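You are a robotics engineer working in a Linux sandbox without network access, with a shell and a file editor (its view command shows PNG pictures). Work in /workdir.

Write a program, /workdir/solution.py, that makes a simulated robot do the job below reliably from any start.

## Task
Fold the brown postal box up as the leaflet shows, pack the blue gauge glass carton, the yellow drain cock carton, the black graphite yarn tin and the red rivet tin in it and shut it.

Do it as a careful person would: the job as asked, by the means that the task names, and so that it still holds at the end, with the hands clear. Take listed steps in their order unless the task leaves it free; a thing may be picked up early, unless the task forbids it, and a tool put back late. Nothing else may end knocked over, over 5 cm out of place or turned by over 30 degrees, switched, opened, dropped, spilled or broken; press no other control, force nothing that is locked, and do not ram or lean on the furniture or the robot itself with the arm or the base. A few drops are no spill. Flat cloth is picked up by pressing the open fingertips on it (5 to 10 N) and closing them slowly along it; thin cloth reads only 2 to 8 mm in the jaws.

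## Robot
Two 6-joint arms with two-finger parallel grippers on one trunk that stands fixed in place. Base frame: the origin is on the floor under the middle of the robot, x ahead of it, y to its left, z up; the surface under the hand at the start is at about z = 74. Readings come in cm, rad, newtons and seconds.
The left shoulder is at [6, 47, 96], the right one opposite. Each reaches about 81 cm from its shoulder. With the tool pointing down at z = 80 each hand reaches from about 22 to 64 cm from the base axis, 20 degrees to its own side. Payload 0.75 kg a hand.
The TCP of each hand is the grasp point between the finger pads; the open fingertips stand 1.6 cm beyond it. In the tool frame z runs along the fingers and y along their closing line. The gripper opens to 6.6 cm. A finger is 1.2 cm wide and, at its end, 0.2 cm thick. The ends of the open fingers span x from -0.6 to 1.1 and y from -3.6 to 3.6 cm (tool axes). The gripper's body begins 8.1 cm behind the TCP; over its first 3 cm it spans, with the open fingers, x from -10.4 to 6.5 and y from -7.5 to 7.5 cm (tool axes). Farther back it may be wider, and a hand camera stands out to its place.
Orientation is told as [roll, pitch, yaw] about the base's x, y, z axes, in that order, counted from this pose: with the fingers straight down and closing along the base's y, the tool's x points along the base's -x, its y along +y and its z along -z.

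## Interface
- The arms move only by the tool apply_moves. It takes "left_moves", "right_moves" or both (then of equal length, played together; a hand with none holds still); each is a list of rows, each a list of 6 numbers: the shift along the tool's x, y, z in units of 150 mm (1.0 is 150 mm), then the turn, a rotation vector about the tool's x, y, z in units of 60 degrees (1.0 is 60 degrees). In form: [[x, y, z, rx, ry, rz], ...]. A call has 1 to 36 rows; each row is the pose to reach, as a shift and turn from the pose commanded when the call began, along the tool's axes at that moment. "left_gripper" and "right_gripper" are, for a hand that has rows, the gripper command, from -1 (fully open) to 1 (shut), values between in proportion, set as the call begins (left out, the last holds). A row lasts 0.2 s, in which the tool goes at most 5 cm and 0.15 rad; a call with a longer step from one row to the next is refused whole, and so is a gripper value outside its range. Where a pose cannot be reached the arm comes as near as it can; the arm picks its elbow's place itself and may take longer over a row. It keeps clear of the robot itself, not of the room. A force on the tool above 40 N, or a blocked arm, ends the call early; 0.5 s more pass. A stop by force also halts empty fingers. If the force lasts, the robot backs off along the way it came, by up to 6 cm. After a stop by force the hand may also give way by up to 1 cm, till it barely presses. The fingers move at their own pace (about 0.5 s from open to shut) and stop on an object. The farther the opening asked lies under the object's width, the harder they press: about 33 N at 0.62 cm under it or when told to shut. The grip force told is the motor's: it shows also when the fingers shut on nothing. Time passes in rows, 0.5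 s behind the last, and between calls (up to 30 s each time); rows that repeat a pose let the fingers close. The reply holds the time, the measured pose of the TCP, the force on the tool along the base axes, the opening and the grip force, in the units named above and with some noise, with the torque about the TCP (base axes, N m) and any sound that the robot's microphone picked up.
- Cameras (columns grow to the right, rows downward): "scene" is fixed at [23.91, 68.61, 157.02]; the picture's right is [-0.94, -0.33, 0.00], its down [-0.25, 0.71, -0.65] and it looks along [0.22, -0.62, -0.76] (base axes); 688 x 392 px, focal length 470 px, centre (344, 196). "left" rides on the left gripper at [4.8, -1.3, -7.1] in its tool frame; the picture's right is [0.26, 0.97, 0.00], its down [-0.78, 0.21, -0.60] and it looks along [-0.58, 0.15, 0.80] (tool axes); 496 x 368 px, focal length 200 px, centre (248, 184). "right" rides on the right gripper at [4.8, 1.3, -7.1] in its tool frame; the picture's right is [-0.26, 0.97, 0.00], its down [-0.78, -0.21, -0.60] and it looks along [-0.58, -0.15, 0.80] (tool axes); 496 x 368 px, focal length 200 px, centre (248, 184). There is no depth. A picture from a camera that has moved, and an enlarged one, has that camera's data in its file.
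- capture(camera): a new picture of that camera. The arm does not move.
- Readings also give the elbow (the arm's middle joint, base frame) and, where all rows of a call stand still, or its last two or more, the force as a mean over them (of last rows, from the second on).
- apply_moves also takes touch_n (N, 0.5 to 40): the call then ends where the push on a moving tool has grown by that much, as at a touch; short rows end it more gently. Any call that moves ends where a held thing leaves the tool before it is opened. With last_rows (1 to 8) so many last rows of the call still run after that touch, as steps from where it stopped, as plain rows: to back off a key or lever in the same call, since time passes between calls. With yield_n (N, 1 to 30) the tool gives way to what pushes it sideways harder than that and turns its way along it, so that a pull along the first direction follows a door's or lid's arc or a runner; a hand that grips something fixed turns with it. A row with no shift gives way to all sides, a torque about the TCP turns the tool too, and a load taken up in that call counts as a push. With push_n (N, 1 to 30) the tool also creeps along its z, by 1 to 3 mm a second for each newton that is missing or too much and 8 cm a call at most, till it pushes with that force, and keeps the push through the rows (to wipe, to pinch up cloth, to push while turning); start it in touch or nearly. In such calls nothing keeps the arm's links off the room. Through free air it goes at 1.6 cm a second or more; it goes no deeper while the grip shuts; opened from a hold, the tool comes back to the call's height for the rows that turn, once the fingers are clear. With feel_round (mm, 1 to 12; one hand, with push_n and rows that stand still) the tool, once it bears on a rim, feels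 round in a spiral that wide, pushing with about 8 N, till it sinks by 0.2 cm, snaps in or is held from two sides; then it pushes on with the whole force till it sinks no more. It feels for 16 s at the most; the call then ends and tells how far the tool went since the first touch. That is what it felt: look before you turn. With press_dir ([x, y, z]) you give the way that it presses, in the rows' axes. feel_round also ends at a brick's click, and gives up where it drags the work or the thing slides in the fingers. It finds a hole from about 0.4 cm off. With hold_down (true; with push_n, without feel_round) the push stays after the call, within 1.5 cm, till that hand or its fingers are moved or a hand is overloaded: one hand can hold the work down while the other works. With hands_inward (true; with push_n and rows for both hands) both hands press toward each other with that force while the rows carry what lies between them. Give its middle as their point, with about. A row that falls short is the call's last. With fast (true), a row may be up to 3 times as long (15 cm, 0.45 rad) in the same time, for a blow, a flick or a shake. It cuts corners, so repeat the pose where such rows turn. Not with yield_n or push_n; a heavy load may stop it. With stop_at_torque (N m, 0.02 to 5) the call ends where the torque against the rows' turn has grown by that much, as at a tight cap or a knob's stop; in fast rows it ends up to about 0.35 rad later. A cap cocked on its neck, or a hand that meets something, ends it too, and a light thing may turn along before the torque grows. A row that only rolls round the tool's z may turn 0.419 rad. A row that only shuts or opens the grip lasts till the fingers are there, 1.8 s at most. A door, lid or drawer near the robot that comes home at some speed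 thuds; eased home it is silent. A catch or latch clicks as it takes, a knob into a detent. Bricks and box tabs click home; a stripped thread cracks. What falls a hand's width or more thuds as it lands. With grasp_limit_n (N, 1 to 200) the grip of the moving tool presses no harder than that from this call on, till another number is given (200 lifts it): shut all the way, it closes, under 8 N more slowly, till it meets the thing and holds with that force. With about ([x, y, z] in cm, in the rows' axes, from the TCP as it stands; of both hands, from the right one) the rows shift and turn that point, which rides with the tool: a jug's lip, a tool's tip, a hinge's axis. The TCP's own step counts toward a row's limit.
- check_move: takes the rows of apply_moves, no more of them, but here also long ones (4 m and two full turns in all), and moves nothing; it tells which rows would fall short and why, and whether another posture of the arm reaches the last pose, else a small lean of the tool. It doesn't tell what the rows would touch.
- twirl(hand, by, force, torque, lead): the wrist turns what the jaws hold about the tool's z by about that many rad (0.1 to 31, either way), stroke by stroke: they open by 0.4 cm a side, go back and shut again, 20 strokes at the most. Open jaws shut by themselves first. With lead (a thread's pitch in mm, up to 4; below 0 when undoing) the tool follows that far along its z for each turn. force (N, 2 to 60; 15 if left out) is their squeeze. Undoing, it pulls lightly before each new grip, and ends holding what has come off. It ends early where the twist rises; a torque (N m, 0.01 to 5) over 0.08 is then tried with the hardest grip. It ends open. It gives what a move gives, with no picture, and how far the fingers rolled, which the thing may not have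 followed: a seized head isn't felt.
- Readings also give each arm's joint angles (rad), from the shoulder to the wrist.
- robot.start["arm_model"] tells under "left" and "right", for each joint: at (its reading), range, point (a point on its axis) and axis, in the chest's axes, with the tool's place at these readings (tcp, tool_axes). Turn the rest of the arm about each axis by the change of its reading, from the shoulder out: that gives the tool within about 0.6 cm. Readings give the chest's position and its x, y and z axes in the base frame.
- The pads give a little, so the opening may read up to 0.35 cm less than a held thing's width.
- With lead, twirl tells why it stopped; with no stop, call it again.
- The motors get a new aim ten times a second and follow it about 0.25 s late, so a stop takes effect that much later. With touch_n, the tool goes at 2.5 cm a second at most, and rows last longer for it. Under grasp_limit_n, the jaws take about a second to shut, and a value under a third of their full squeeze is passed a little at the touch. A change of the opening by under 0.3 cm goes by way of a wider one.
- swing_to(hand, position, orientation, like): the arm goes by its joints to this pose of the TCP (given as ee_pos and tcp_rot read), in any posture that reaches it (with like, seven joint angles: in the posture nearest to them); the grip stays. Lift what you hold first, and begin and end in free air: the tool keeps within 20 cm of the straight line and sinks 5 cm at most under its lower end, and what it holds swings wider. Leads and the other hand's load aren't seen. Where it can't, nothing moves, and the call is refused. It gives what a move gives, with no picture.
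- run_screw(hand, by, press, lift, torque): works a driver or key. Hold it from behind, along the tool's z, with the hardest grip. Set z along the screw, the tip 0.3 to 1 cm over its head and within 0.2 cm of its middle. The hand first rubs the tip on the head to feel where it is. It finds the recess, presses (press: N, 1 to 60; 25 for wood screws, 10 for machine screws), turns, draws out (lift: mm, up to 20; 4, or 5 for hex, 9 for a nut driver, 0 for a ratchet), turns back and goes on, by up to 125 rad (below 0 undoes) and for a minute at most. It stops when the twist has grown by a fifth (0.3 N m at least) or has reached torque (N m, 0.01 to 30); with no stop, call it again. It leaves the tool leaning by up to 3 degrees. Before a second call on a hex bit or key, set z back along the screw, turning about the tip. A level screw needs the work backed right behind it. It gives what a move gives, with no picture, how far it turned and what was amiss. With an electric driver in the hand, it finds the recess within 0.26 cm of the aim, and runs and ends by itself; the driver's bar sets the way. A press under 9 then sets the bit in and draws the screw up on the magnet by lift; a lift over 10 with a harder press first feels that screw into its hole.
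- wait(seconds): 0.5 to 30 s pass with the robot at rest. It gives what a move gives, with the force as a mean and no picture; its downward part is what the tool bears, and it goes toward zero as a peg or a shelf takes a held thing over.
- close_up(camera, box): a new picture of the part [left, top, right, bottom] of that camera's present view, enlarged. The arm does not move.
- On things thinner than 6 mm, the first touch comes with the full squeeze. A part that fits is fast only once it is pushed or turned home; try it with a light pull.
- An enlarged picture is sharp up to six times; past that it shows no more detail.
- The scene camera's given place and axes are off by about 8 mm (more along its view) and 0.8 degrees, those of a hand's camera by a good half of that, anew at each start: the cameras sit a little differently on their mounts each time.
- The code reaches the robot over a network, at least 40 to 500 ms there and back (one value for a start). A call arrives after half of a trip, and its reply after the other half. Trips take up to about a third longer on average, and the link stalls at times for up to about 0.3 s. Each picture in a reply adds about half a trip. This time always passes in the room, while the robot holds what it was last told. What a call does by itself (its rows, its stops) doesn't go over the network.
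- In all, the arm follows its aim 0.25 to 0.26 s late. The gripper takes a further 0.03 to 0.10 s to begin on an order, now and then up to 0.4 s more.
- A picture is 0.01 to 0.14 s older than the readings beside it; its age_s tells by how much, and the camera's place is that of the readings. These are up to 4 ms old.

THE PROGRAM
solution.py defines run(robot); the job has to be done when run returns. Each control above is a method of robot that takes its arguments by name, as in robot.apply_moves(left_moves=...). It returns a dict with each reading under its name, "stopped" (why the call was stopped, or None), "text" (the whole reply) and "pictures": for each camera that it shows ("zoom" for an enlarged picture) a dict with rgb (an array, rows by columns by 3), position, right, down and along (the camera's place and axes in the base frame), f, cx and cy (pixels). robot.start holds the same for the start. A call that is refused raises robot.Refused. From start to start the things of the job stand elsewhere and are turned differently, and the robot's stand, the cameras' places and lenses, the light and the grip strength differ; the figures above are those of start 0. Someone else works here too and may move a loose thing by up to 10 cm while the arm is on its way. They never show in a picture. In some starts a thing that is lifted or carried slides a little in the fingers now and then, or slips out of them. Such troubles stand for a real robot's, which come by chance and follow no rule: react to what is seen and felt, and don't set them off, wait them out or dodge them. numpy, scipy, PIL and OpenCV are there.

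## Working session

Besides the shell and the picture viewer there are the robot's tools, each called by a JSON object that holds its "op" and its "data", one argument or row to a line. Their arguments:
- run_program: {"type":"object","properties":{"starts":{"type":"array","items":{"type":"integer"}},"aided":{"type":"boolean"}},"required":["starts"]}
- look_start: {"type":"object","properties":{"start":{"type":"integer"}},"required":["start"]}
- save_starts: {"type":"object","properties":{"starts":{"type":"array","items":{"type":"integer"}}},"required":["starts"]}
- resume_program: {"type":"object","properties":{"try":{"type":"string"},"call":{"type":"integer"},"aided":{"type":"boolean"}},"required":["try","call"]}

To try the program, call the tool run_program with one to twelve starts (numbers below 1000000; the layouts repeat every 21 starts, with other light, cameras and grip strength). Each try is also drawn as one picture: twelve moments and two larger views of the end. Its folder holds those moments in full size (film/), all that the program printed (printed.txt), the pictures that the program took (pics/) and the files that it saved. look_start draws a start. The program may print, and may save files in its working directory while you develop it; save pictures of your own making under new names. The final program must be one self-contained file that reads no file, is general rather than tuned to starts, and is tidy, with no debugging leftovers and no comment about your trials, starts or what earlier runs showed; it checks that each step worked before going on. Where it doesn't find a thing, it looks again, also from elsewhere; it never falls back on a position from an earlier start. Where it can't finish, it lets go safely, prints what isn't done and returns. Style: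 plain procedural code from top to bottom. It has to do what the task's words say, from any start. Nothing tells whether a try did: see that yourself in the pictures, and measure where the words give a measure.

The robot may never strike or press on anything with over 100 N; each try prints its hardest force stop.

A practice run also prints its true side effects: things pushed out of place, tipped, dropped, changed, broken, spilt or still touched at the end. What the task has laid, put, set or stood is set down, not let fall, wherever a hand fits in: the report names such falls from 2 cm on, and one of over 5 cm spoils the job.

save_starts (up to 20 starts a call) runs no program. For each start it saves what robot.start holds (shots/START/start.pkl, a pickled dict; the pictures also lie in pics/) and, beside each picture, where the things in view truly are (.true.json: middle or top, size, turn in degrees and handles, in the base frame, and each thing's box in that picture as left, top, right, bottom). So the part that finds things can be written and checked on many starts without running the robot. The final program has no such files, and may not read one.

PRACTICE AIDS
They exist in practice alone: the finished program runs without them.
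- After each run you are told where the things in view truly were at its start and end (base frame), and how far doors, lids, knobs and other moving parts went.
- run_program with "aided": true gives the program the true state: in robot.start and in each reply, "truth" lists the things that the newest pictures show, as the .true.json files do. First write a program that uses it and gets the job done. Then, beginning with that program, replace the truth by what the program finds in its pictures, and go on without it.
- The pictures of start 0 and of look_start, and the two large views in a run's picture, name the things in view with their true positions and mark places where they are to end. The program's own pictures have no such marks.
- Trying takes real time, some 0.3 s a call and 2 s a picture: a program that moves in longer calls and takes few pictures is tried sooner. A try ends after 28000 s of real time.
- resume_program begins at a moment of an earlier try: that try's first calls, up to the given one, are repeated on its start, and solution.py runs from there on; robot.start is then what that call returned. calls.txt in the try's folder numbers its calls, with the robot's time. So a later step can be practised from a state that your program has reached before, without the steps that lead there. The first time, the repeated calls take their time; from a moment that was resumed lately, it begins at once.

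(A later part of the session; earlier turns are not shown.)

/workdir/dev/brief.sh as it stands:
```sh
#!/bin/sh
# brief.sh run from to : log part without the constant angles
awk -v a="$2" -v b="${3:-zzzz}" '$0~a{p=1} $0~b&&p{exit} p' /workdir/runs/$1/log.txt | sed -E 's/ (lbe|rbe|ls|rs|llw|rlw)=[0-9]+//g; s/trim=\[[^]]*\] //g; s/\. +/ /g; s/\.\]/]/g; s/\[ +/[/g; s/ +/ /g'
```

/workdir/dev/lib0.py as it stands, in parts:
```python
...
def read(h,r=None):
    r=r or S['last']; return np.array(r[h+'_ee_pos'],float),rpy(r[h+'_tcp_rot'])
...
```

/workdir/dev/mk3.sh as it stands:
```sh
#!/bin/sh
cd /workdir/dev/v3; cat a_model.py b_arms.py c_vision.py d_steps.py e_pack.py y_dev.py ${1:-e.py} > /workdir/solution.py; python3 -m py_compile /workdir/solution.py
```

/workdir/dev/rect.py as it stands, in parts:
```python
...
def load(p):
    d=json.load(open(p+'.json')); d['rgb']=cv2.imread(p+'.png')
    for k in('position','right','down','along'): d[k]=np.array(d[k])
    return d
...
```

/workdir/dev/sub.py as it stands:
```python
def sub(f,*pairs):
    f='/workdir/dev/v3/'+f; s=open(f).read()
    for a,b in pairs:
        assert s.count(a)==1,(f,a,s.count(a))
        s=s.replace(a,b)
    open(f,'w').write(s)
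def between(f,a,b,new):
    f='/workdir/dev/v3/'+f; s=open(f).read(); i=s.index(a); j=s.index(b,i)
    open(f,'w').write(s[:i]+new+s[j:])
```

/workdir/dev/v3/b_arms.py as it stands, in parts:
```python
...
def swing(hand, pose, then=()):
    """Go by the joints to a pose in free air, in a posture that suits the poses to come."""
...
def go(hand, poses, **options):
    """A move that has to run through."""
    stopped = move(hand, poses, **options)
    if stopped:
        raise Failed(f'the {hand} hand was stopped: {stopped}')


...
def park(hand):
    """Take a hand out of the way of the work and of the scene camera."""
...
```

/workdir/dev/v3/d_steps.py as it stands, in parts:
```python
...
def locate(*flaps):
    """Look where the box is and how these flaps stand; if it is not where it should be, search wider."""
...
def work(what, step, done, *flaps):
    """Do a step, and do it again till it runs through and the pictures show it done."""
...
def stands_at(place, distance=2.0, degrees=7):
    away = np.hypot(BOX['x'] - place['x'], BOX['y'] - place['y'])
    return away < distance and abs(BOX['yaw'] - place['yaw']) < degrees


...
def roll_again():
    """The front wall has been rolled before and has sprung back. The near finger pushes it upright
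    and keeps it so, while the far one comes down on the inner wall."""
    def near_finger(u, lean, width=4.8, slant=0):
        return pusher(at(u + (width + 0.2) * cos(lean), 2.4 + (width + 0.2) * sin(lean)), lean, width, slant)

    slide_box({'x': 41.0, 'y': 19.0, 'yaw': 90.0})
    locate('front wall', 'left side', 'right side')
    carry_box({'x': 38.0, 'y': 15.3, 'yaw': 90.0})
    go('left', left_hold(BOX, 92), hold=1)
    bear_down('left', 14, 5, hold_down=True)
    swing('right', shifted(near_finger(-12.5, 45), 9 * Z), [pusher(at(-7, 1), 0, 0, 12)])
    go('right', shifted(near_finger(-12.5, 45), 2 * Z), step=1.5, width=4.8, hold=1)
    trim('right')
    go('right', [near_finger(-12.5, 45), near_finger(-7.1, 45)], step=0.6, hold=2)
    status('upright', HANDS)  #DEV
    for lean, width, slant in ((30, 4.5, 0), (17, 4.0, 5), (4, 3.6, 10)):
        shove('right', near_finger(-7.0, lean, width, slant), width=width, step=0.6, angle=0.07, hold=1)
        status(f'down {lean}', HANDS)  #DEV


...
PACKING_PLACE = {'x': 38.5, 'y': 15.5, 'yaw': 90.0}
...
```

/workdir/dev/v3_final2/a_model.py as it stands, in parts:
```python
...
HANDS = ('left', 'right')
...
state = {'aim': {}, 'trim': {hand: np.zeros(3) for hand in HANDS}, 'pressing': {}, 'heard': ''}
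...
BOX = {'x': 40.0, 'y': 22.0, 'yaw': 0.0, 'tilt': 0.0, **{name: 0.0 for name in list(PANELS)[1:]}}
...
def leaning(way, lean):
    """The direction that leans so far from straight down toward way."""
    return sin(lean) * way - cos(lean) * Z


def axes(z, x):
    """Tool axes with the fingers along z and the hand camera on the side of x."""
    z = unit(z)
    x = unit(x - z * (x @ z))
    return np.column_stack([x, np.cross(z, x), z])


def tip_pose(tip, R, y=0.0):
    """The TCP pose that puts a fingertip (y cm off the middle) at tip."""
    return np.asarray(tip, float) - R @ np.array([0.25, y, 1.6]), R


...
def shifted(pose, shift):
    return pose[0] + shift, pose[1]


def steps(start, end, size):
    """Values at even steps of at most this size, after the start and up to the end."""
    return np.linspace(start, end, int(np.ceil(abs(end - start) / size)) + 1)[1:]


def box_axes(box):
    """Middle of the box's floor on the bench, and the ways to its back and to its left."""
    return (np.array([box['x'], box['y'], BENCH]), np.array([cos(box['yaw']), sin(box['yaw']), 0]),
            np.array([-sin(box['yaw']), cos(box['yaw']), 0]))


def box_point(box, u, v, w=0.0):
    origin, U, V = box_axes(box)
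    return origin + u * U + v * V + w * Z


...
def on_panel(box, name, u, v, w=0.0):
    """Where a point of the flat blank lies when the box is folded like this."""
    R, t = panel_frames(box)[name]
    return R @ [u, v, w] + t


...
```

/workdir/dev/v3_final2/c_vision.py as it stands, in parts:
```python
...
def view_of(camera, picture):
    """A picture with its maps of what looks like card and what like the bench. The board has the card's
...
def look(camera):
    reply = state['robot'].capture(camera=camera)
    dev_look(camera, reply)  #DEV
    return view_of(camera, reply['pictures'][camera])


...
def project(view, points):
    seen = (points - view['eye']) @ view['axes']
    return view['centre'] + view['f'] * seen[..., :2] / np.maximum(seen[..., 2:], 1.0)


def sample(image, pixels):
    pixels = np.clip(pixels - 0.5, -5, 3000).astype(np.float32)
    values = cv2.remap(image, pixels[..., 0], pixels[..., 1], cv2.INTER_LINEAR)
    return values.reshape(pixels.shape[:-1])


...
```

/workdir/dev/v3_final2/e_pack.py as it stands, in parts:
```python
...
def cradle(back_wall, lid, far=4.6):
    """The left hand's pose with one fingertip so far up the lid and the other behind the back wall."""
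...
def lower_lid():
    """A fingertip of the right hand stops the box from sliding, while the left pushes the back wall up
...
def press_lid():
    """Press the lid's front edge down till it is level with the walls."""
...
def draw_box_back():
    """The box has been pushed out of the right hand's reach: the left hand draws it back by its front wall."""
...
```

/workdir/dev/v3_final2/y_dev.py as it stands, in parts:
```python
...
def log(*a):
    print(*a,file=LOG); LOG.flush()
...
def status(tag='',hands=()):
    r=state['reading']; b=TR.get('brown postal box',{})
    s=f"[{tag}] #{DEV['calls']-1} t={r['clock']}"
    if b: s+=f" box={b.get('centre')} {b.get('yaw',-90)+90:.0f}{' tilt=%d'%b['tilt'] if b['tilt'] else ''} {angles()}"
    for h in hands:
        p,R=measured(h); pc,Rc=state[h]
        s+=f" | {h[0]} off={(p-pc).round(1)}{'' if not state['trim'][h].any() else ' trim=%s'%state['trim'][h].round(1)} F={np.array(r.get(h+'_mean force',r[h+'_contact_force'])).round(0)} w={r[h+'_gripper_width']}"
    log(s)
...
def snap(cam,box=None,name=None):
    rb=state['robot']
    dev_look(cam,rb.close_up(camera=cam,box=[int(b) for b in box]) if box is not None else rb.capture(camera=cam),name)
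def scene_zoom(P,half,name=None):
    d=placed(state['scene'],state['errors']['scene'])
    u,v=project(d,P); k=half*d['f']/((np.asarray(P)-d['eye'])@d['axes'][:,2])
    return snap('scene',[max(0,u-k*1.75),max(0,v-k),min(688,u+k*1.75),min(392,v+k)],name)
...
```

```bash
cd /workdir; sh dev/brief.sh 117_start52 . | grep -v '!! short' | sed 's/| l [^|]*|/|/' | cut -c1-150 | head -28
```

```text
resumed 468.1 468.1
[sprung] #262 t=478.0 box=[37.4, 14.6, 74.1] 90 fw=90 wt=70 iw=108
 seen#49 37.2 14.9 91.0 295/1 err=-0.3,0.2,0.2 fw=88/90/88/88
[carried] #279 t=503.1 box=[41.1, 18.6, 74.2] 90 fw=90 wt=70 iw=108 | l off=[-0 -0 -0.1] F=[-11 4 4] w=0.2
 seen#51 40.8 18.9 90.3 259/1 err=-0.4,0.3,0.3 fw=50/52/82/82
[carried] #289 t=518.3 box=[38.2, 15.0, 74.2] 90 lfe=85 fw=52 wt=50 iw=60 | l off=[0 -0 0] F=[-5 6 5] w=0.19
[upright] #294 t=529.0 box=[38.5, 15.0, 74.1] 91 lfe=90 fw=90 wt=42 iw=54 | r off=[1.2 -0.8 -0.4] F=[-9 -18 6] w=4.87
 !! STOP right #295 stopped in row 4 (right hand): the held thing left the tool; the commanded pose is now the measured 
[down 30] #296 t=532.0 box=[38.6, 15.2, 74.2] 92 tilt=1 lfe=90 fw=90 wt=42 iw=56 | r off=[2.1 -0.8 1 ] F=[-9 -22 2] w=4.6
[down 17] #297 t=533.7 box=[38.7, 15.2, 74.2] 92 tilt=1 lfe=90 fw=90 wt=43 iw=61 | r off=[2.2 -0.8 1.2] F=[-8 -24 2] w=4.04
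[down 4] #298 t=534.9 box=[38.7, 15.3, 74.1] 92 lfe=100 fw=91 wt=47 iw=63 | r off=[2.3 -0.8 1.8] F=[-9 -29 8] w=3.7
[squeezed] #299 t=536.6 box=[38.9, 15.6, 74.1] 93 lfe=90 fw=90 wt=58 iw=113 | r off=[2.5 0.1 2.8] F=[-1 -13 10] w=1.07
[seated 3.56] #300 t=538.7 box=[38.9, 15.6, 74.1] 93 lfe=90 fw=90 wt=66 iw=107 | r off=[2.5 0.1 2.7] F=[8 7 15] w=1.1
[seated 3.51] #301 t=540.7 box=[38.9, 15.6, 74.1] 93 lfe=90 fw=89 wt=71 iw=102 | r off=[2.5 0.1 2.6] F=[6 5 16] w=1.16
[seated 3.51] #302 t=542.8 box=[38.9, 15.6, 74.1] 93 lfe=90 fw=89 wt=72 iw=102 | r off=[2.5 0.1 2.6] F=[7 7 16] w=1.16
[seated 3.26] #303 t=544.9 box=[38.9, 15.6, 74.1] 93 lfe=90 fw=89 wt=72 iw=102 | r off=[2.5 0.1 2.4] F=[8 10 15] w=1.18
[seated 2.84] #304 t=546.9 box=[38.9, 15.6, 74.1] 93 lfe=90 fw=89 wt=72 iw=102 | r off=[2.3 0.1 1.9] F=[4 2 14] w=1.29
[new hold] #308 t=553.1 box=[38.4, 14.6, 74.7] 89 tilt=3 lfe=90 fw=90 wt=70 iw=110 | r off=[-0.2 -0.2 -0.6] F=[-0 -0 -11] w=0.89
[seated 1.26] #309 t=555.2 box=[38.4, 14.6, 74.1] 89 lfe=90 fw=90 wt=73 iw=108 | r off=[-0 -0.2 -0.9] F=[4 12 4] w=1.0
[seated 1.16] #310 t=557.3 box=[38.4, 14.7, 74.1] 90 lfe=90 fw=90 wt=78 iw=101 | r off=[0 -0.2 -1 ] F=[-0 3 16] w=1.04
[seated 1.09] #311 t=559.3 box=[38.4, 14.7, 74.1] 90 lfe=90 fw=90 wt=80 iw=100 | r off=[0 -0.2 -1.1] F=[-1 3 16] w=1.1
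[seated 0.92] #312 t=561.4 box=[38.4, 14.7, 74.1] 90 lfe=90 fw=90 wt=80 iw=99 | r off=[0.1 -0.2 -1.3] F=[-3 -3 15] w=1.1
[end] #320 t=572.3 box=[38.2, 14.4, 74.1] 88 lfe=90 fw=90 wt=79 iw=100
end 572.3 real=86
```

```bash
cd /workdir; grep -n -E " 78[4-9]\.[0-9] s" runs/111_start52/calls.txt; python3 - <<'EOF'
exec(open('/workdir/dev/sub.py').read())
sub('d_steps.py',("near_finger(-7.1, 45)]","near_finger(-7.4, 45)]"),("near_finger(-7.0, lean, width, slant)","near_finger(-7.3, lean, width, slant)"))
EOF
cp dev/v3/e.py dev/e_front.py; cat > dev/v3/e.py <<'EOF'
RESUME='/workdir/runs/111_start52'
def body(robot):
    lower_lid()
    snap('right',name='r0'); snap('left',name='l0')
    scene_zoom(box_point(BOX,0,0,5),13,'z0')
    status('x',HANDS)
EOF
sh dev/mk3.sh; tail -n +440 runs/111_start52/calls.txt | head -8
```

```text
442:442 784.8 s swing_to
443:443 785.9 s wait
444:444 786.0 s capture
445:445 786.2 s close_up
446:446 788.7 s swing_to
440 782.4 s apply_moves
441 782.5 s capture
442 784.8 s swing_to
443 785.9 s wait
444 786.0 s capture
445 786.2 s close_up
446 788.7 s swing_to
447 791.4 s apply_moves
```

{"op": "resume_program", "data": {
  "try": "111_start52",
  "call": 445,
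  "aided": true
}}

```text
start 52: the program ran to its end; ended at 805 s after 9 calls; force stops 0; side effects: post box front is still touched; post box back is still touched; post box lid is still touched; picture: runs/118_start52/film.png
truly, at the start (base frame, cm): brown postal box middle [42.6, 28.2, 74.1], turned -63.0 degrees; blue gauge glass carton middle [43.2, -1.3, 76.0], turned -82.0 degrees; brown postal box inside top [42.8, 28.2, 74.3], turned -63.0 degrees; yellow drain cock carton middle [31.6, -2.5, 76.0], turned -82.0 degrees; black graphite yarn tin middle [44.5, -10.4, 75.9], turned -82.0 degrees; red rivet tin middle [32.9, -11.6, 75.9], turned -82.0 degrees; order board middle [37.6, -5.9, 74.5], turned -82.0 degrees; brown postal box front wall middle [33.6, 23.6, 74.1], turned to -0.0 degrees (shut 90.0, open 0.0); brown postal box wall top middle [31.2, 22.3, 74.1], turned to -0.0 degrees (shut 90.0, open 0.0); brown postal box right front ear middle [39.2, 12.3, 74.1], turned to -0.0 degrees (shut 90.0, open 0.0); brown postal box inner wall middle [28.8, 21.1, 74.1], turned to -0.0 degrees (shut 90.0, open 0.0); brown postal box right side middle [48.3, 17.0, 74.1], turned to 0.0 degrees (shut 90.0, open 0.0); brown postal box left front ear middle [27.8, 34.7, 74.1], turned to -0.0 degrees (shut 90.0, open 0.0); brown postal box left side middle [36.9, 39.4, 74.1], turned to 0.0 degrees (shut 90.0, open 0.0); brown postal box back wall middle [51.6, 32.7, 74.1], turned to -0.0 degrees (shut 90.0, open 0.0); brown postal box right back ear middle [57.2, 21.5, 74.1], turned to 0.0 degrees (shut 90.0, open 0.0)
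truly, at the end (base frame, cm): brown postal box middle [38.7, 15.4, 74.1], turned -3.0 degrees; blue gauge glass carton middle [44.5, 16.0, 75.3], turned -94.0 degrees; yellow drain cock carton middle [32.7, 16.6, 75.3], turned -95.0 degrees; black graphite yarn tin middle [38.7, 13.0, 75.2], turned -36.0 degrees; red rivet tin middle [39.0, 19.3, 75.2], turned -109.0 degrees; brown postal box front wall middle [38.2, 7.7, 76.6], turned to 89.4 degrees (shut 90.0, open 0.0); brown postal box wall top middle [38.2, 8.0, 78.9], turned to 90.8 degrees (shut 90.0, open 0.0); brown postal box inner wall middle [38.3, 8.4, 76.6], turned to 88.3 degrees (shut 90.0, open 0.0); brown postal box back wall middle [39.1, 23.0, 76.6], turned to 90.6 degrees (shut 90.0, open 0.0); brown postal box lid flap middle [38.2, 8.0, 82.0], turned to 62.0 degrees (shut 90.0, open 0.0); brown postal box lid middle [38.7, 16.2, 81.2], turned to 71.4 degrees (shut 90.0, open 0.0); brown postal box left back ear middle [31.6, 23.1, 76.6], turned to 91.3 degrees (shut 90.0, open 0.0); brown postal box right lid wing middle [48.4, 14.7, 79.5], turned to 87.3 degrees (shut 90.0, open 0.0); brown postal box left lid wing middle [28.9, 15.9, 79.5], turned to 87.3 degrees (shut 90.0, open 0.0); brown postal box left side middle [28.5, 16.0, 76.6], turned to 89.2 degrees (shut 90.0, open 0.0); brown postal box right side middle [48.8, 14.8, 76.6], turned to 89.2 degrees (shut 90.0, open 0.0)
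truly, parts that move: brown postal box front wall turns from 90 (shut) to 0 (open) degrees: -0 at the start, -0 to 91.3 on the way, 89.4 at the end; brown postal box wall top turns from 90 (shut) to 0 (open) degrees: -0 at the start, -0.1 to 97.6 on the way, 90.8 at the end; brown postal box right front ear turns from 90 (shut) to 0 (open) degrees: -0 at the start, -9.6 to 156 on the way, 89.6 at the end; brown postal box inner wall turns from 90 (shut) to 0 (open) degrees: -0 at the start, -0 to 109.1 on the way, 88.3 at the end; brown postal box right side turns from 90 (shut) to 0 (open) degrees: 0 at the start, -0.1 to 141.8 on the way, 89.2 at the end; brown postal box left front ear turns from 90 (shut) to 0 (open) degrees: -0 at the start, -9.5 to 156 on the way, 89.6 at the end; brown postal box left side turns from 90 (shut) to 0 (open) degrees: 0 at the start, 0 to 141.5 on the way, 89.2 at the end; brown postal box back wall turns from 90 (shut) to 0 (open) degrees: -0 at the start, -1.6 to 90.6 on the way, 90.6 at the end
```

```bash
cd /workdir; sh dev/brief.sh 118_start52 . | cut -c1-170 | head; python3 -c "
import cv2,numpy as np
P='runs/118_start52/'
def L(n,h=400):
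    im=cv2.imread(P+n+'.png'); return cv2.resize(im,(int(im.shape[1]*h/im.shape[0]),h))
cv2.imwrite('/tmp/a.png',np.hstack([L('z0'),L('r0'),L('l0')]))
"
```

```text
resumed 785.9 786.2
[lowered] #451 t=804.1 box=[38.7, 15.4, 74.1] 87 lfe=90 rfe=90 fw=89 wt=91 iw=88 bw=91 lid=71 tf=62 | l off=[0.4 0.6 -0 ] F=[0 3 -4] w=4.62 | r off=[0.3 -0 -0.1] F=[-3 -5
[x] #454 t=804.1 box=[38.7, 15.4, 74.1] 87 lfe=90 rfe=90 fw=89 wt=91 iw=88 bw=91 lid=71 tf=62 | l off=[0.4 0.6 -0 ] F=[0 3 -4] w=4.62 | r off=[0.3 -0 -0.1] F=[-3 -5 4] w=
end 804.1 real=572
```

View /tmp/a.png

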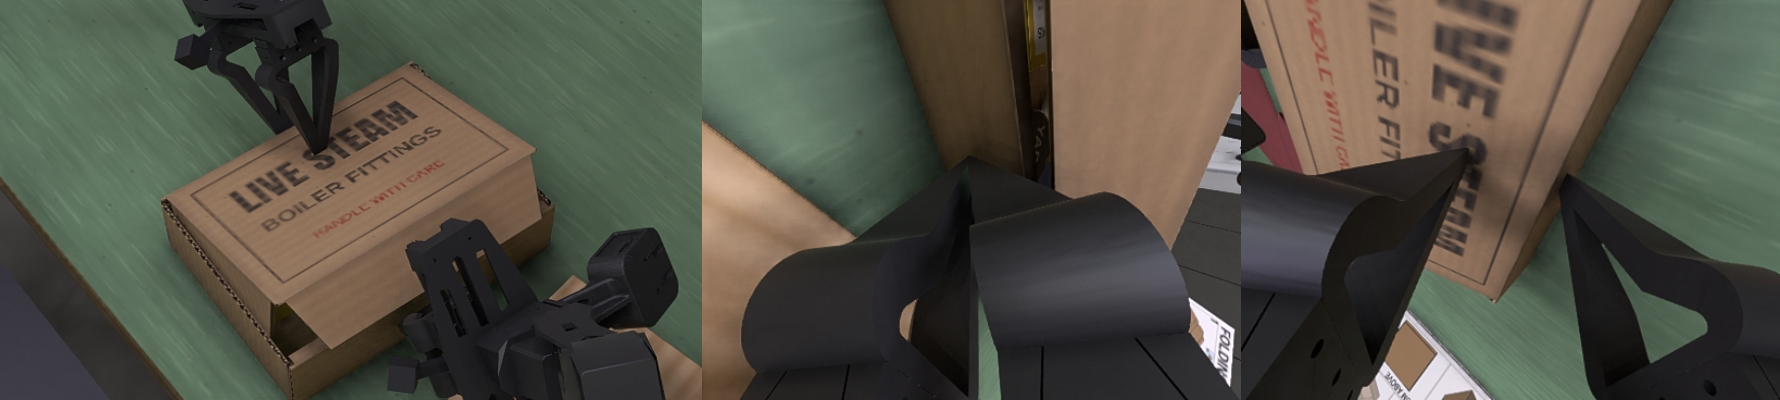

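```bash
cd /workdir; python3 - <<'EOF'
exec(open('/workdir/dev/sub.py').read())
between('e_pack.py','def lower_lid():','def press_lid():','''def lower_lid():
    """A fingertip of the right hand stops the box from sliding, while the left pushes the back wall up
    and brings the lid down till its wings are inside the sides. A lid that has been bent before
    is pushed close to its crease, or it would fold before the wall is up."""
    _, U, V = box_axes(BOX)
    stop = tip_pose(box_point(BOX, -8.0, 2, 2.5), axes(leaning(U, 48), V))
    swing('right', shifted(stop, -4 * U + 8 * Z))
    go('right', [shifted(stop, -2 * U), stop], step=1.5, width=0, hold=1)
    start, lid = BOX['back wall'], BOX['lid']
    if lid < 25:
        under, stations = cradle(start - 12, lid, 13), ((40, 12), (58, 10), (72, 7.7), (84, 5.7))
    else:
        under, stations = shifted(cradle(start, lid, 2.5), 1.5 * U), ((55, 2.3), (72, 2.2), (88, 2.2))
    swing('left', shifted(under, 9 * U + 20 * Z), [under, cradle(90, 40), cradle(90, 90)])
    go('left', [shifted(under, 9 * U + 3 * Z), shifted(under, 4 * U), under], step=3, width=4.6)
    BOX.update({'back wall': 55.0, 'lid': 35.0})
    go('left', [cradle(max(start, angle), lid, far) for angle, far in stations], step=1.5)
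    status('wall up', HANDS)  #DEV
    go('left', [cradle(92, max(lid, angle)) for angle in (15, 30, 40, 50, 60, 65)], step=0.6, angle=0.07, hold=1)
    status('lowered', HANDS)  #DEV


def on_tuck_flap(lid, angle, far, v):
    """A point of the tuck flap's outer face, so far from its crease, when the back wall is upright."""
    return on_panel({**BOX, 'back wall': 90, 'lid': lid, 'tuck flap': angle}, 'tuck flap', 26.72 + far, v, -0.25)


def lid_angle():
    """How far the lid is down: the right hand's camera sees the tuck flap's edge against the dark gap."""
    view = look('right')

    def contrast(lid):
        edge = np.array([[on_tuck_flap(lid, BOX['tuck flap'], 3.9, v) for v in np.arange(-6, 1, 0.5)]])
        above, below = (sample(view['red'], project(view, edge + rise * Z)) for rise in (0.2, -0.2))
        return np.mean((above - below) / (above + below + 20))

    log('   contrast', ' '.join(f'{100 * contrast(a):.0f}' for a in range(54, 77)))  #DEV
    return max(np.arange(56, 74, 0.5), key=contrast)


def tuck_in():
    """The right fingertip bends the tuck flap in behind the front wall, and the left presses the lid home."""
    U, lid, start = box_axes(BOX)[1], lid_angle(), BOX['tuck flap']
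    log('   lid', lid, start, TR['lid']['now'] + TR['back wall']['now'] - 90 if TR else '')  #DEV

    def on_tuck(lid, angle, far):
        return tip_pose(on_tuck_flap(lid, angle, far, 2), state['right'][1])

    first = on_tuck(lid, start, 2.1)
    go('right', [shifted(state['right'], -2.5 * U), shifted(first, -2.5 * U + 0.5 * Z)], step=1.5, hold=1)
    go('right', [on_tuck(lid, angle, 2.1) for angle in steps(start - 10, 108, 10)], step=0.5, hold=1)
    status('pushed', HANDS)  #DEV
    go('right', on_tuck(79, 108, 1.9), step=0.5, other=cradle(91, 87), hold=2)
    status('entered', HANDS)  #DEV
    go('right', shifted(state['right'], -3 * U + 2 * Z), other=cradle(91, 90), step=1.5, hold=1)
    go('left', cradle(91, 92), step=0.5, hold=3)
    status('home', HANDS)  #DEV
    go('left', [shifted(state['left'], 3 * U + 6 * Z), shifted(state['left'], 13 * U + 16 * Z)], step=1.5)
    go('right', shifted(state['right'], -4 * U + 8 * Z))
    park('right')
    BOX.update({'back wall': 90.0, 'lid': 90.0, 'tuck flap': 90.0})


''')
between('e_pack.py','def shut_lid():','# ---------------------------------------------------------------- the job','''def is_shut():
    return BOX['lid'] > 80 and BOX['back wall'] > 80


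def shut_lid():
    if not stands_at(PACKING_PLACE, 3.0, 10):
        draw_box_back()
    lower_lid()
    tuck_in()
    locate('lid', 'back wall')
    if is_shut():
        press_lid()


def shut():
    work('shut the lid', shut_lid, is_shut, 'lid', 'back wall')


''')
EOF
cat > dev/v3/e.py <<'EOF'
RESUME='/workdir/runs/111_start52'
def body(robot):
    # first a spoiled attempt: the flap is not pushed in
    lower_lid(); log('   lid',lid_angle(),TR['lid']['now'] + TR['back wall']['now'] - 90)
    U=box_axes(BOX)[1]
    go('right', shifted(state['right'], -3 * U + 2 * Z))
    go('left', cradle(91, 80), step=0.5, hold=3); status('spoiled',HANDS)
    go('left', [shifted(state['left'], 3 * U + 6 * Z), shifted(state['left'], 13 * U + 16 * Z)], step=1.5)
    go('right', shifted(state['right'], -4 * U + 8 * Z)); park('right')
    BOX.update({'back wall': 90.0, 'lid': 90.0, 'tuck flap': 90.0})
    locate('lid','back wall'); status('sprung')
    shut_lid()
    locate('lid','back wall'); status('end')
EOF
sh dev/mk3.sh
```

```text
(no output)
```

{"op": "resume_program", "data": {
  "try": "111_start52",
  "call": 445,
  "aided": true
}}

```text
start 52: the program ran to its end; ended at 858 s after 39 calls; force stops 0; side effects: none; picture: runs/119_start52/film.png
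truly, at the start (base frame, cm): brown postal box middle [42.6, 28.2, 74.1], turned -63.0 degrees; blue gauge glass carton middle [43.2, -1.3, 76.0], turned -82.0 degrees; brown postal box inside top [42.8, 28.2, 74.3], turned -63.0 degrees; yellow drain cock carton middle [31.6, -2.5, 76.0], turned -82.0 degrees; black graphite yarn tin middle [44.5, -10.4, 75.9], turned -82.0 degrees; red rivet tin middle [32.9, -11.6, 75.9], turned -82.0 degrees; order board middle [37.6, -5.9, 74.5], turned -82.0 degrees; brown postal box front wall middle [33.6, 23.6, 74.1], turned to -0.0 degrees (shut 90.0, open 0.0); brown postal box wall top middle [31.2, 22.3, 74.1], turned to -0.0 degrees (shut 90.0, open 0.0); brown postal box right front ear middle [39.2, 12.3, 74.1], turned to -0.0 degrees (shut 90.0, open 0.0); brown postal box inner wall middle [28.8, 21.1, 74.1], turned to -0.0 degrees (shut 90.0, open 0.0); brown postal box right side middle [48.3, 17.0, 74.1], turned to 0.0 degrees (shut 90.0, open 0.0); brown postal box left front ear middle [27.8, 34.7, 74.1], turned to -0.0 degrees (shut 90.0, open 0.0); brown postal box left side middle [36.9, 39.4, 74.1], turned to 0.0 degrees (shut 90.0, open 0.0); brown postal box back wall middle [51.6, 32.7, 74.1], turned to -0.0 degrees (shut 90.0, open 0.0); brown postal box right back ear middle [57.2, 21.5, 74.1], turned to 0.0 degrees (shut 90.0, open 0.0)
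truly, at the end (base frame, cm): brown postal box middle [39.0, 14.5, 74.1], turned -3.0 degrees; blue gauge glass carton middle [44.8, 15.3, 75.3], turned -93.0 degrees; brown postal box inside top [39.0, 14.7, 74.3], turned -3.0 degrees; yellow drain cock carton middle [33.0, 15.8, 75.3], turned -94.0 degrees; black graphite yarn tin middle [39.0, 12.2, 75.2], turned -36.0 degrees; red rivet tin middle [39.3, 18.6, 75.2], turned -109.0 degrees; brown postal box lid flap middle [39.3, 20.7, 92.9], turned to 49.0 degrees (shut 90.0, open 0.0); brown postal box left lid wing middle [29.6, 22.5, 84.9], turned to 86.0 degrees (shut 90.0, open 0.0); brown postal box lid middle [39.5, 23.8, 84.9], turned to 49.7 degrees (shut 90.0, open 0.0); brown postal box left side middle [28.8, 15.1, 76.6], turned to 89.2 degrees (shut 90.0, open 0.0); brown postal box left back ear middle [31.9, 22.3, 76.6], turned to 88.7 degrees (shut 90.0, open 0.0); brown postal box right lid wing middle [49.2, 21.4, 84.9], turned to 85.3 degrees (shut 90.0, open 0.0); brown postal box wall top middle [38.5, 7.2, 78.9], turned to 90.8 degrees (shut 90.0, open 0.0); brown postal box back wall middle [39.5, 23.7, 76.0], turned to 51.6 degrees (shut 90.0, open 0.0); brown postal box inner wall middle [38.6, 7.6, 76.6], turned to 88.4 degrees (shut 90.0, open 0.0); brown postal box front wall middle [38.5, 6.9, 76.6], turned to 89.4 degrees (shut 90.0, open 0.0)
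truly, parts that move: brown postal box front wall turns from 90 (shut) to 0 (open) degrees: -0 at the start, -0 to 89.4 on the way, 89.4 at the end; brown postal box wall top turns from 90 (shut) to 0 (open) degrees: -0 at the start, -0 to 90.8 on the way, 90.8 at the end; brown postal box right front ear turns from 90 (shut) to 0 (open) degrees: -0 at the start, -0 to -0 on the way, -0 at the end; brown postal box inner wall turns from 90 (shut) to 0 (open) degrees: -0 at the start, -0 to 88.4 on the way, 88.4 at the end; brown postal box right side turns from 90 (shut) to 0 (open) degrees: 0 at the start, 0 to 89.2 on the way, 89.2 at the end; brown postal box left front ear turns from 90 (shut) to 0 (open) degrees: -0 at the start, -0 to -0 on the way, -0 at the end; brown postal box left side turns from 90 (shut) to 0 (open) degrees: 0 at the start, 0 to 89.2 on the way, 89.2 at the end; brown postal box back wall turns from 90 (shut) to 0 (open) degrees: -0 at the start, -0 to 90.6 on the way, 51.6 at the end
```

```bash
cd /workdir; sh dev/brief.sh 119_start52 . | sed -E 's/ (lfe|rfe|fw|wt|iw)=[0-9]+//g' | cut -c1-170 | head -30
```

```text
resumed 785.9 786.2
[wall up] #450 t=799.9 box=[38.5, 15.5, 74.1] 87 bw=82 lid=4 tf=62 | l off=[0 0.1 -0 ] F=[-2 2 5] w=4.58 | r off=[0.1 0.1 -0 ] F=[-4 -6 3] w=0.0
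[lowered] #451 t=804.0 box=[38.7, 15.4, 74.1] 87 bw=91 lid=68 tf=62 | l off=[0.4 0.6 -0 ] F=[1 4 -4] w=4.62 | r off=[0.3 -0 -0.1] F=[-4 -6 4] w=0.0
 contrast -17 -18 -14 -10 -7 -3 13 -8 -7 0 -2 -2 -2 -2 -2 -1 -1 -0 -0 1 1 1 2
 lid 60.0 68.30000000000001
[spoiled] #454 t=807.1 box=[38.6, 15.1, 74.1] 87 bw=91 lid=81 tf=62 | l off=[0.3 0.3 0.2] F=[0 3 -2] w=4.64 | r off=[-0 -0.2 -0.2] F=[8 10 -8] w=0.0
 seen#97 38.3 15.2 87.4 290/5 err=-0.2,0.2,0.6 lid=44/40 bw=46/49
[sprung] #461 t=817.2 box=[38.5, 15.0, 74.1] 87 bw=49 lid=40 tf=62
[wall up] #466 t=829.4 box=[38.5, 14.9, 74.1] 87 bw=87 lid=48 tf=62 | l off=[-0 0.3 -0.1] F=[-2 3 -1] w=4.6 | r off=[0.2 0.1 -0 ] F=[-4 -7 4] w=0.0
[lowered] #467 t=832.9 box=[38.7, 14.8, 74.1] 86 bw=90 lid=69 tf=62 | l off=[0.3 0.6 -0.1] F=[-0 5 -6] w=4.61 | r off=[0.2 0.1 -0 ] F=[-4 -6 4] w=0.0
 contrast -13 -17 -17 -2 -2 13 2 -6 -6 -4 -2 -2 -2 -2 -1 -1 -0 -0 0 0 1 1 1
 lid 59.0 62.0 69.1
[pushed] #470 t=839.0 box=[39.0, 14.4, 74.1] 87 bw=85 lid=73 tf=62 | l off=[0.6 0.6 0.1] F=[4 2 -6] w=4.64 | r off=[0.5 -0.2 0.1] F=[-10 -16 6] w=0.0
[entered] #471 t=842.1 box=[39.0, 14.6, 74.1] 87 bw=90 lid=86 tf=39 | l off=[0.5 0.2 0.4] F=[-6 5 2] w=4.58 | r off=[0.2 0 0.3] F=[2 1 6] w=0.0
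[home] #473 t=845.0 box=[39.0, 14.5, 74.1] 87 bw=91 lid=86 tf=35 | l off=[0.4 0.1 0.7] F=[-9 9 14] w=4.58 | r off=[0 -0.1 -0.3] F=[7 10 -8] w=0.0
 seen#100 38.7 14.7 87.3 273/6 err=-0.3,0.2,0.3 lid=56/50 bw=46/52
 seen#102 38.7 14.8 87.2 311/8 err=-0.3,0.3,0.5 lid=56/50 bw=46/52
[end] #484 t=857.6 box=[39.0, 14.5, 74.1] 87 bw=52 lid=50 tf=49
end 857.6 real=86
```

```bash
cd /workdir; cat dev/v3/off.py; cat > /tmp/t.py <<'EOF'
import os,pickle,sys
os.chdir('/tmp')
src=''.join(open('/workdir/dev/v3/'+f).read() for f in ('a_model.py','b_arms.py','c_vision.py','d_steps.py','e_pack.py'))
exec('\n'.join(l for l in src.split('\n') if '#DEV' not in l))
ims=[]
for f in sys.argv[1:]:
    d=pickle.load(open(f,'rb')); state.update(d['state']); state['reading']=d['reading']; BOX.update(d['box'])
    view=view_of('right',d['pic']); im=cv2.resize(d['pic']['rgb'][...,::-1].copy(),None,fx=1.5,fy=1.5)
    true=d['truth']['lid']['now']+d['truth']['back wall']['now']-90
    print(d['cam'],true,BOX['x'],BOX['y'],BOX['yaw'],d['truth']['brown postal box']['centre'],view['eye'])
    for lid,c in ((true,(0,255,0)),(60,(0,0,255))):
        for far in (3.9,0):
            for p in project(view,np.array([on_tuck_flap(lid,BOX['tuck flap'],far,v) for v in np.arange(-8,6,1.0)])): cv2.circle(im,tuple(int(x*1.5) for x in p),2,c,-1)
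    ims.append(im)
cv2.imwrite('/tmp/a.png',np.hstack(ims))
EOF
ls runs/119_start52/*.pkl; python3 /tmp/t.py /workdir/runs/119_start52/v95.pkl /workdir/runs/119_start52/v98.pkl
```

```text
# offline access to the program
import os,sys,pickle,json,glob,time
os.chdir('/tmp')
for _f in ('a_model','b_arms','c_vision','d_steps','e_pack','y_dev'): exec(compile(open(f'/workdir/dev/v3/{_f}.py').read(),_f,'exec'))
class FakeRobot:
    def __init__(s,start): s.start=start
def load_start(n):
    d=pickle.load(open(f'/workdir/shots/{n}/start.pkl','rb')); begin(FakeRobot(d))
    for f in glob.glob(f'/workdir/shots/{n}/pics/*.true.json'):
        for o in json.load(open(f))['things']: TR[o['name'].replace('brown postal box ','')]=o
    return d
def load_view(path):
    d=pickle.load(open(path,'rb')); state.update(d['state']); state['reading']=d['reading']; TR.clear(); TR.update(d['truth']); DEV['seen']=d['seen']; BOX.update(d.get('box',{}))
    if 'gains' not in d['state']:
        n=int(path.split('_start')[1].split('/')[0]); st=pickle.load(open(f'/workdir/shots/{n}/start.pkl','rb'))
        state['gains']={c:np.ones(3) for c in ERROR_SPREAD}; c=d['cam']
        state['gains'][c]=colour_gains(placed(view_of(c,st['pictures'][c]),np.zeros(6)))
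    return view_of(d['cam'],d['pic'])
FLAT={'x': 40.0, 'y': 22.0, 'yaw': 0.0, **{name: 0.0 for name in list(PANELS)[1:]}}
runs/119_start52/loc097.pkl
runs/119_start52/loc100.pkl
runs/119_start52/loc102.pkl
runs/119_start52/states.pkl
runs/119_start52/v100.pkl
runs/119_start52/v101.pkl
runs/119_start52/v102.pkl
runs/119_start52/v95.pkl
runs/119_start52/v96.pkl
runs/119_start52/v97.pkl
runs/119_start52/v98.pkl
runs/119_start52/v99.pkl
right 68.30000000000001 38.24124159852414 15.750172883413331 87.82231431495637 [38.7, 15.4, 74.1] [31.55202671  2.36227258 83.01775822]
right 69.1 38.29896905776569 15.164183294512824 87.37127367732829 [38.7, 14.8, 74.1] [31.46664243  1.8729192  83.05188697]
```

View /tmp/a.png

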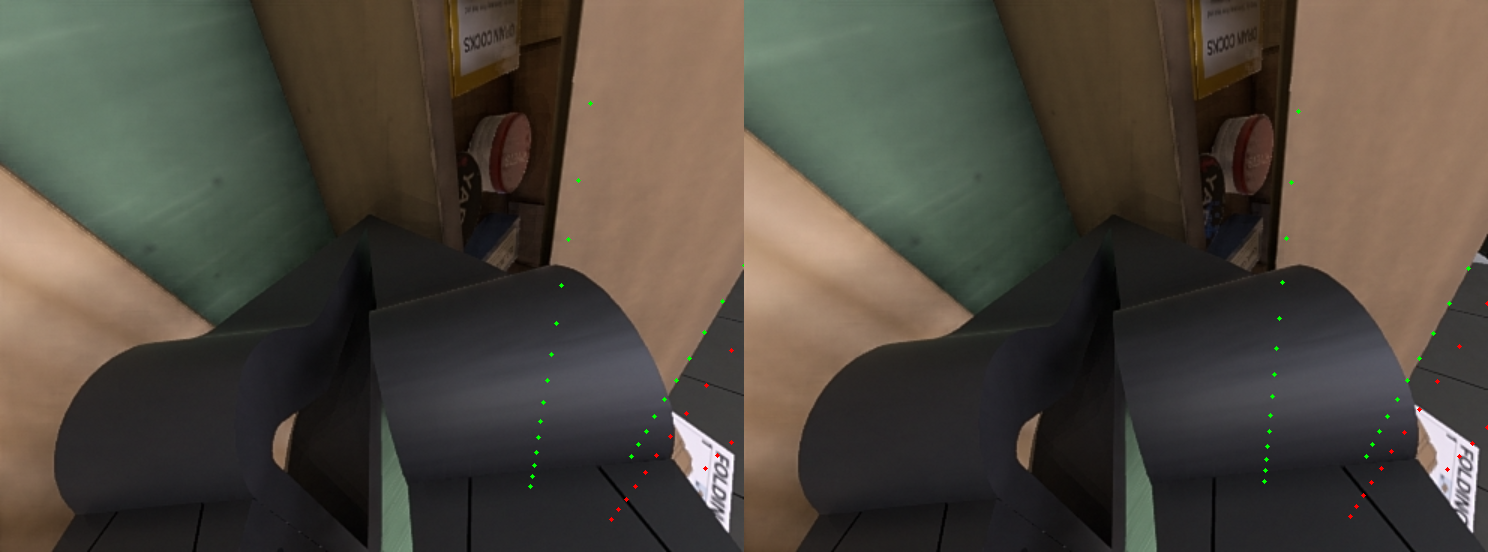

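```bash
cd /workdir; python3 - <<'EOF'
exec(open('/workdir/dev/sub.py').read())
sub('e_pack.py',("""    view = look('right')

    def contrast(lid):""","""    go('right', [shifted(state['right'], shift * box_axes(BOX)[1] + rise * Z) for shift, rise in ((-2, 0), (-5, 2))],
       step=1.5, hold=2)
    view = look('right')

    def contrast(lid):"""),("np.arange(-6, 1, 0.5)","np.arange(2.5, 7, 0.5)"),
("""    go('right', [shifted(state['right'], -2.5 * U), shifted(first, -2.5 * U + 0.5 * Z)], step=1.5, hold=1)
""","""    go('right', shifted(first, -2.5 * U + 0.5 * Z), step=1.5, hold=1)
"""))
EOF
sed -i "s/    go('right', shifted(state\['right'\], -3 \* U + 2 \* Z))$//" dev/v3/e.py; sh dev/mk3.sh
```

```text
(no output)
```

{"op": "resume_program", "data": {
  "try": "111_start52",
  "call": 445,
  "aided": true
}}

```text
start 52: the program ran to its end; ended at 867 s after 44 calls; force stops 0; side effects: none; picture: runs/120_start52/film.png
truly, at the start (base frame, cm): brown postal box middle [42.6, 28.2, 74.1], turned -63.0 degrees; blue gauge glass carton middle [43.2, -1.3, 76.0], turned -82.0 degrees; brown postal box inside top [42.8, 28.2, 74.3], turned -63.0 degrees; yellow drain cock carton middle [31.6, -2.5, 76.0], turned -82.0 degrees; black graphite yarn tin middle [44.5, -10.4, 75.9], turned -82.0 degrees; red rivet tin middle [32.9, -11.6, 75.9], turned -82.0 degrees; order board middle [37.6, -5.9, 74.5], turned -82.0 degrees; brown postal box front wall middle [33.6, 23.6, 74.1], turned to -0.0 degrees (shut 90.0, open 0.0); brown postal box wall top middle [31.2, 22.3, 74.1], turned to -0.0 degrees (shut 90.0, open 0.0); brown postal box right front ear middle [39.2, 12.3, 74.1], turned to -0.0 degrees (shut 90.0, open 0.0); brown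 postal box inner wall middle [28.8, 21.1, 74.1], turned to -0.0 degrees (shut 90.0, open 0.0); brown postal box right side middle [48.3, 17.0, 74.1], turned to 0.0 degrees (shut 90.0, open 0.0); brown postal box left front ear middle [27.8, 34.7, 74.1], turned to -0.0 degrees (shut 90.0, open 0.0); brown postal box left side middle [36.9, 39.4, 74.1], turned to 0.0 degrees (shut 90.0, open 0.0); brown postal box back wall middle [51.6, 32.7, 74.1], turned to -0.0 degrees (shut 90.0, open 0.0); brown postal box right back ear middle [57.2, 21.5, 74.1], turned to 0.0 degrees (shut 90.0, open 0.0)
truly, at the end (base frame, cm): brown postal box middle [38.7, 14.3, 74.1], turned -4.0 degrees; brown postal box inside top [38.8, 14.4, 74.3], turned -4.0 degrees; brown postal box left lid wing middle [29.0, 15.3, 76.8], turned to 87.8 degrees (shut 90.0, open 0.0); brown postal box left side middle [28.6, 15.1, 76.6], turned to 89.4 degrees (shut 90.0, open 0.0); brown postal box lid middle [38.8, 14.8, 78.6], turned to 92.5 degrees (shut 90.0, open 0.0); brown postal box wall top middle [38.2, 6.9, 78.9], turned to 90.8 degrees (shut 90.0, open 0.0); brown postal box back wall middle [39.3, 21.9, 76.6], turned to 89.9 degrees (shut 90.0, open 0.0); brown postal box inner wall middle [38.2, 7.3, 76.6], turned to 88.4 degrees (shut 90.0, open 0.0); brown postal box front wall middle [38.2, 6.6, 76.6], turned to 89.4 degrees (shut 90.0, open 0.0); order board middle [37.7, -5.9, 74.5], turned -82.0 degrees; brown postal box right lid wing middle [48.5, 13.8, 76.8], turned to 87.8 degrees (shut 90.0, open 0.0); brown postal box right side middle [48.9, 13.5, 76.6], turned to 89.4 degrees (shut 90.0, open 0.0); red club t-shirt middle [54.9, -53.9, 74.2], its own corners (two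 of the hem, then the upper outer ends) [[31.4, -75.1, 74.2], [26.9, -38.9, 74.3], [64.2, -25.1, 74.3], [70.8, -79.6, 74.3]], the middle of its top edge [77.1, -51.1, 74.2], 100% lying open
truly, parts that move: brown postal box front wall turns from 90 (shut) to 0 (open) degrees: -0 at the start, -0 to 89.4 on the way, 89.4 at the end; brown postal box wall top turns from 90 (shut) to 0 (open) degrees: -0 at the start, -0 to 90.8 on the way, 90.8 at the end; brown postal box right front ear turns from 90 (shut) to 0 (open) degrees: -0 at the start, -0 to -0 on the way, -0 at the end; brown postal box inner wall turns from 90 (shut) to 0 (open) degrees: -0 at the start, -0 to 88.4 on the way, 88.4 at the end; brown postal box right side turns from 90 (shut) to 0 (open) degrees: 0 at the start, 0 to 89.4 on the way, 89.4 at the end; brown postal box left front ear turns from 90 (shut) to 0 (open) degrees: -0 at the start, -0 to -0 on the way, -0 at the end; brown postal box left side turns from 90 (shut) to 0 (open) degrees: 0 at the start, 0 to 89.4 on the way, 89.4 at the end; brown postal box back wall turns from 90 (shut) to 0 (open) degrees: -0 at the start, -0 to 90.6 on the way, 89.9 at the end
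```

```bash
cd /workdir; sh dev/brief.sh 120_start52 . | sed -E 's/ (lfe|rfe|fw|wt|iw)=[0-9]+//g' | cut -c1-170 | head -30
```

```text
resumed 785.9 786.2
[wall up] #450 t=799.9 box=[38.5, 15.5, 74.1] 87 bw=82 lid=4 tf=62 | l off=[0 0.1 0 ] F=[-1 3 5] w=4.62 | r off=[0.1 0 -0 ] F=[-4 -6 4] w=0.0
[lowered] #451 t=804.0 box=[38.7, 15.3, 74.1] 87 bw=91 lid=68 tf=62 | l off=[0.4 0.5 -0.1] F=[0 4 -4] w=4.62 | r off=[0.3 -0 -0.1] F=[-3 -6 5] w=0.0
 contrast -7 -22 -23 -32 -13 -29 -3 0 0 -10 -9 -1 1 -1 49 39 -12 -1 9 -8 8 -19 -20
 lid 68.0 67.5
[spoiled] #454 t=808.0 box=[38.6, 15.1, 74.1] 87 bw=91 lid=81 tf=62 | l off=[0.3 0.3 0.2] F=[1 2 -2] w=4.61 | r off=[-0.1 0 -0.1] F=[7 9 -8] w=0.0
 seen#97 38.3 15.1 87.1 306/3 err=-0.3,0.1,0.1 lid=44/41 bw=46/50
[sprung] #461 t=818.2 box=[38.6, 15.0, 74.1] 87 bw=50 lid=41 tf=62
[wall up] #466 t=830.4 box=[38.6, 14.9, 74.1] 87 bw=88 lid=48 tf=62 | l off=[0 0.3 -0.1] F=[2 2 -3] w=4.6 | r off=[0.1 0.1 -0 ] F=[-4 -7 4] w=0.0
[lowered] #467 t=833.9 box=[38.7, 14.8, 74.1] 86 bw=90 lid=69 tf=62 | l off=[0.4 0.7 -0.1] F=[-1 5 -6] w=4.62 | r off=[0.2 0 -0.1] F=[-5 -6 4] w=0.0
 contrast -12 -14 -10 -31 -28 -28 -2 0 0 -10 1 -1 1 -1 26 38 -7 1 10 -6 10 -14 -20
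 lid 69.0 62.0 67.9
[pushed] #471 t=841.0 box=[38.8, 14.3, 74.1] 86 bw=86 lid=72 tf=105 | l off=[0.4 0.4 0.1] F=[2 3 -4] w=4.65 | r off=[0.3 -0.2 0 ] F=[-9 -14 6] w=0.0
[entered] #472 t=843.0 box=[38.8, 14.3, 74.1] 86 bw=90 lid=82 tf=111 | l off=[0.5 0.1 0.7] F=[-9 8 7] w=4.59 | r off=[0.5 -0.5 -0.5] F=[1 -3 3] w=0.0
[home] #474 t=846.0 box=[38.8, 14.2, 74.1] 86 bw=90 lid=91 tf=89 | l off=[0.4 -0 0.4] F=[-6 6 7] w=4.62 | r off=[0 -0 -0.2] F=[8 11 -8] w=0.0
 seen#100 38.5 14.4 86.2 246/8 err=-0.3,0.2,0.5 lid=90/91 bw=90/90
[lid pressed] #484 t=862.5 box=[38.8, 14.2, 74.1] 86 bw=90 lid=92 tf=88 | l off=[0 -0.1 -0 ] F=[1 -1 7] w=0.0
 seen#102 38.5 14.5 86.0 222/6 err=-0.2,0.2,0.3 lid=90/92 bw=90/90
[end] #489 t=866.9 box=[38.7, 14.3, 74.1] 86 bw=90 lid=92 tf=88
end 866.9 real=91
```

```bash
cd /workdir; cp dev/v3/e.py dev/e_lid.py; : > dev/v3/e.py; sh dev/mk3.sh
```

```text
(no output)
```

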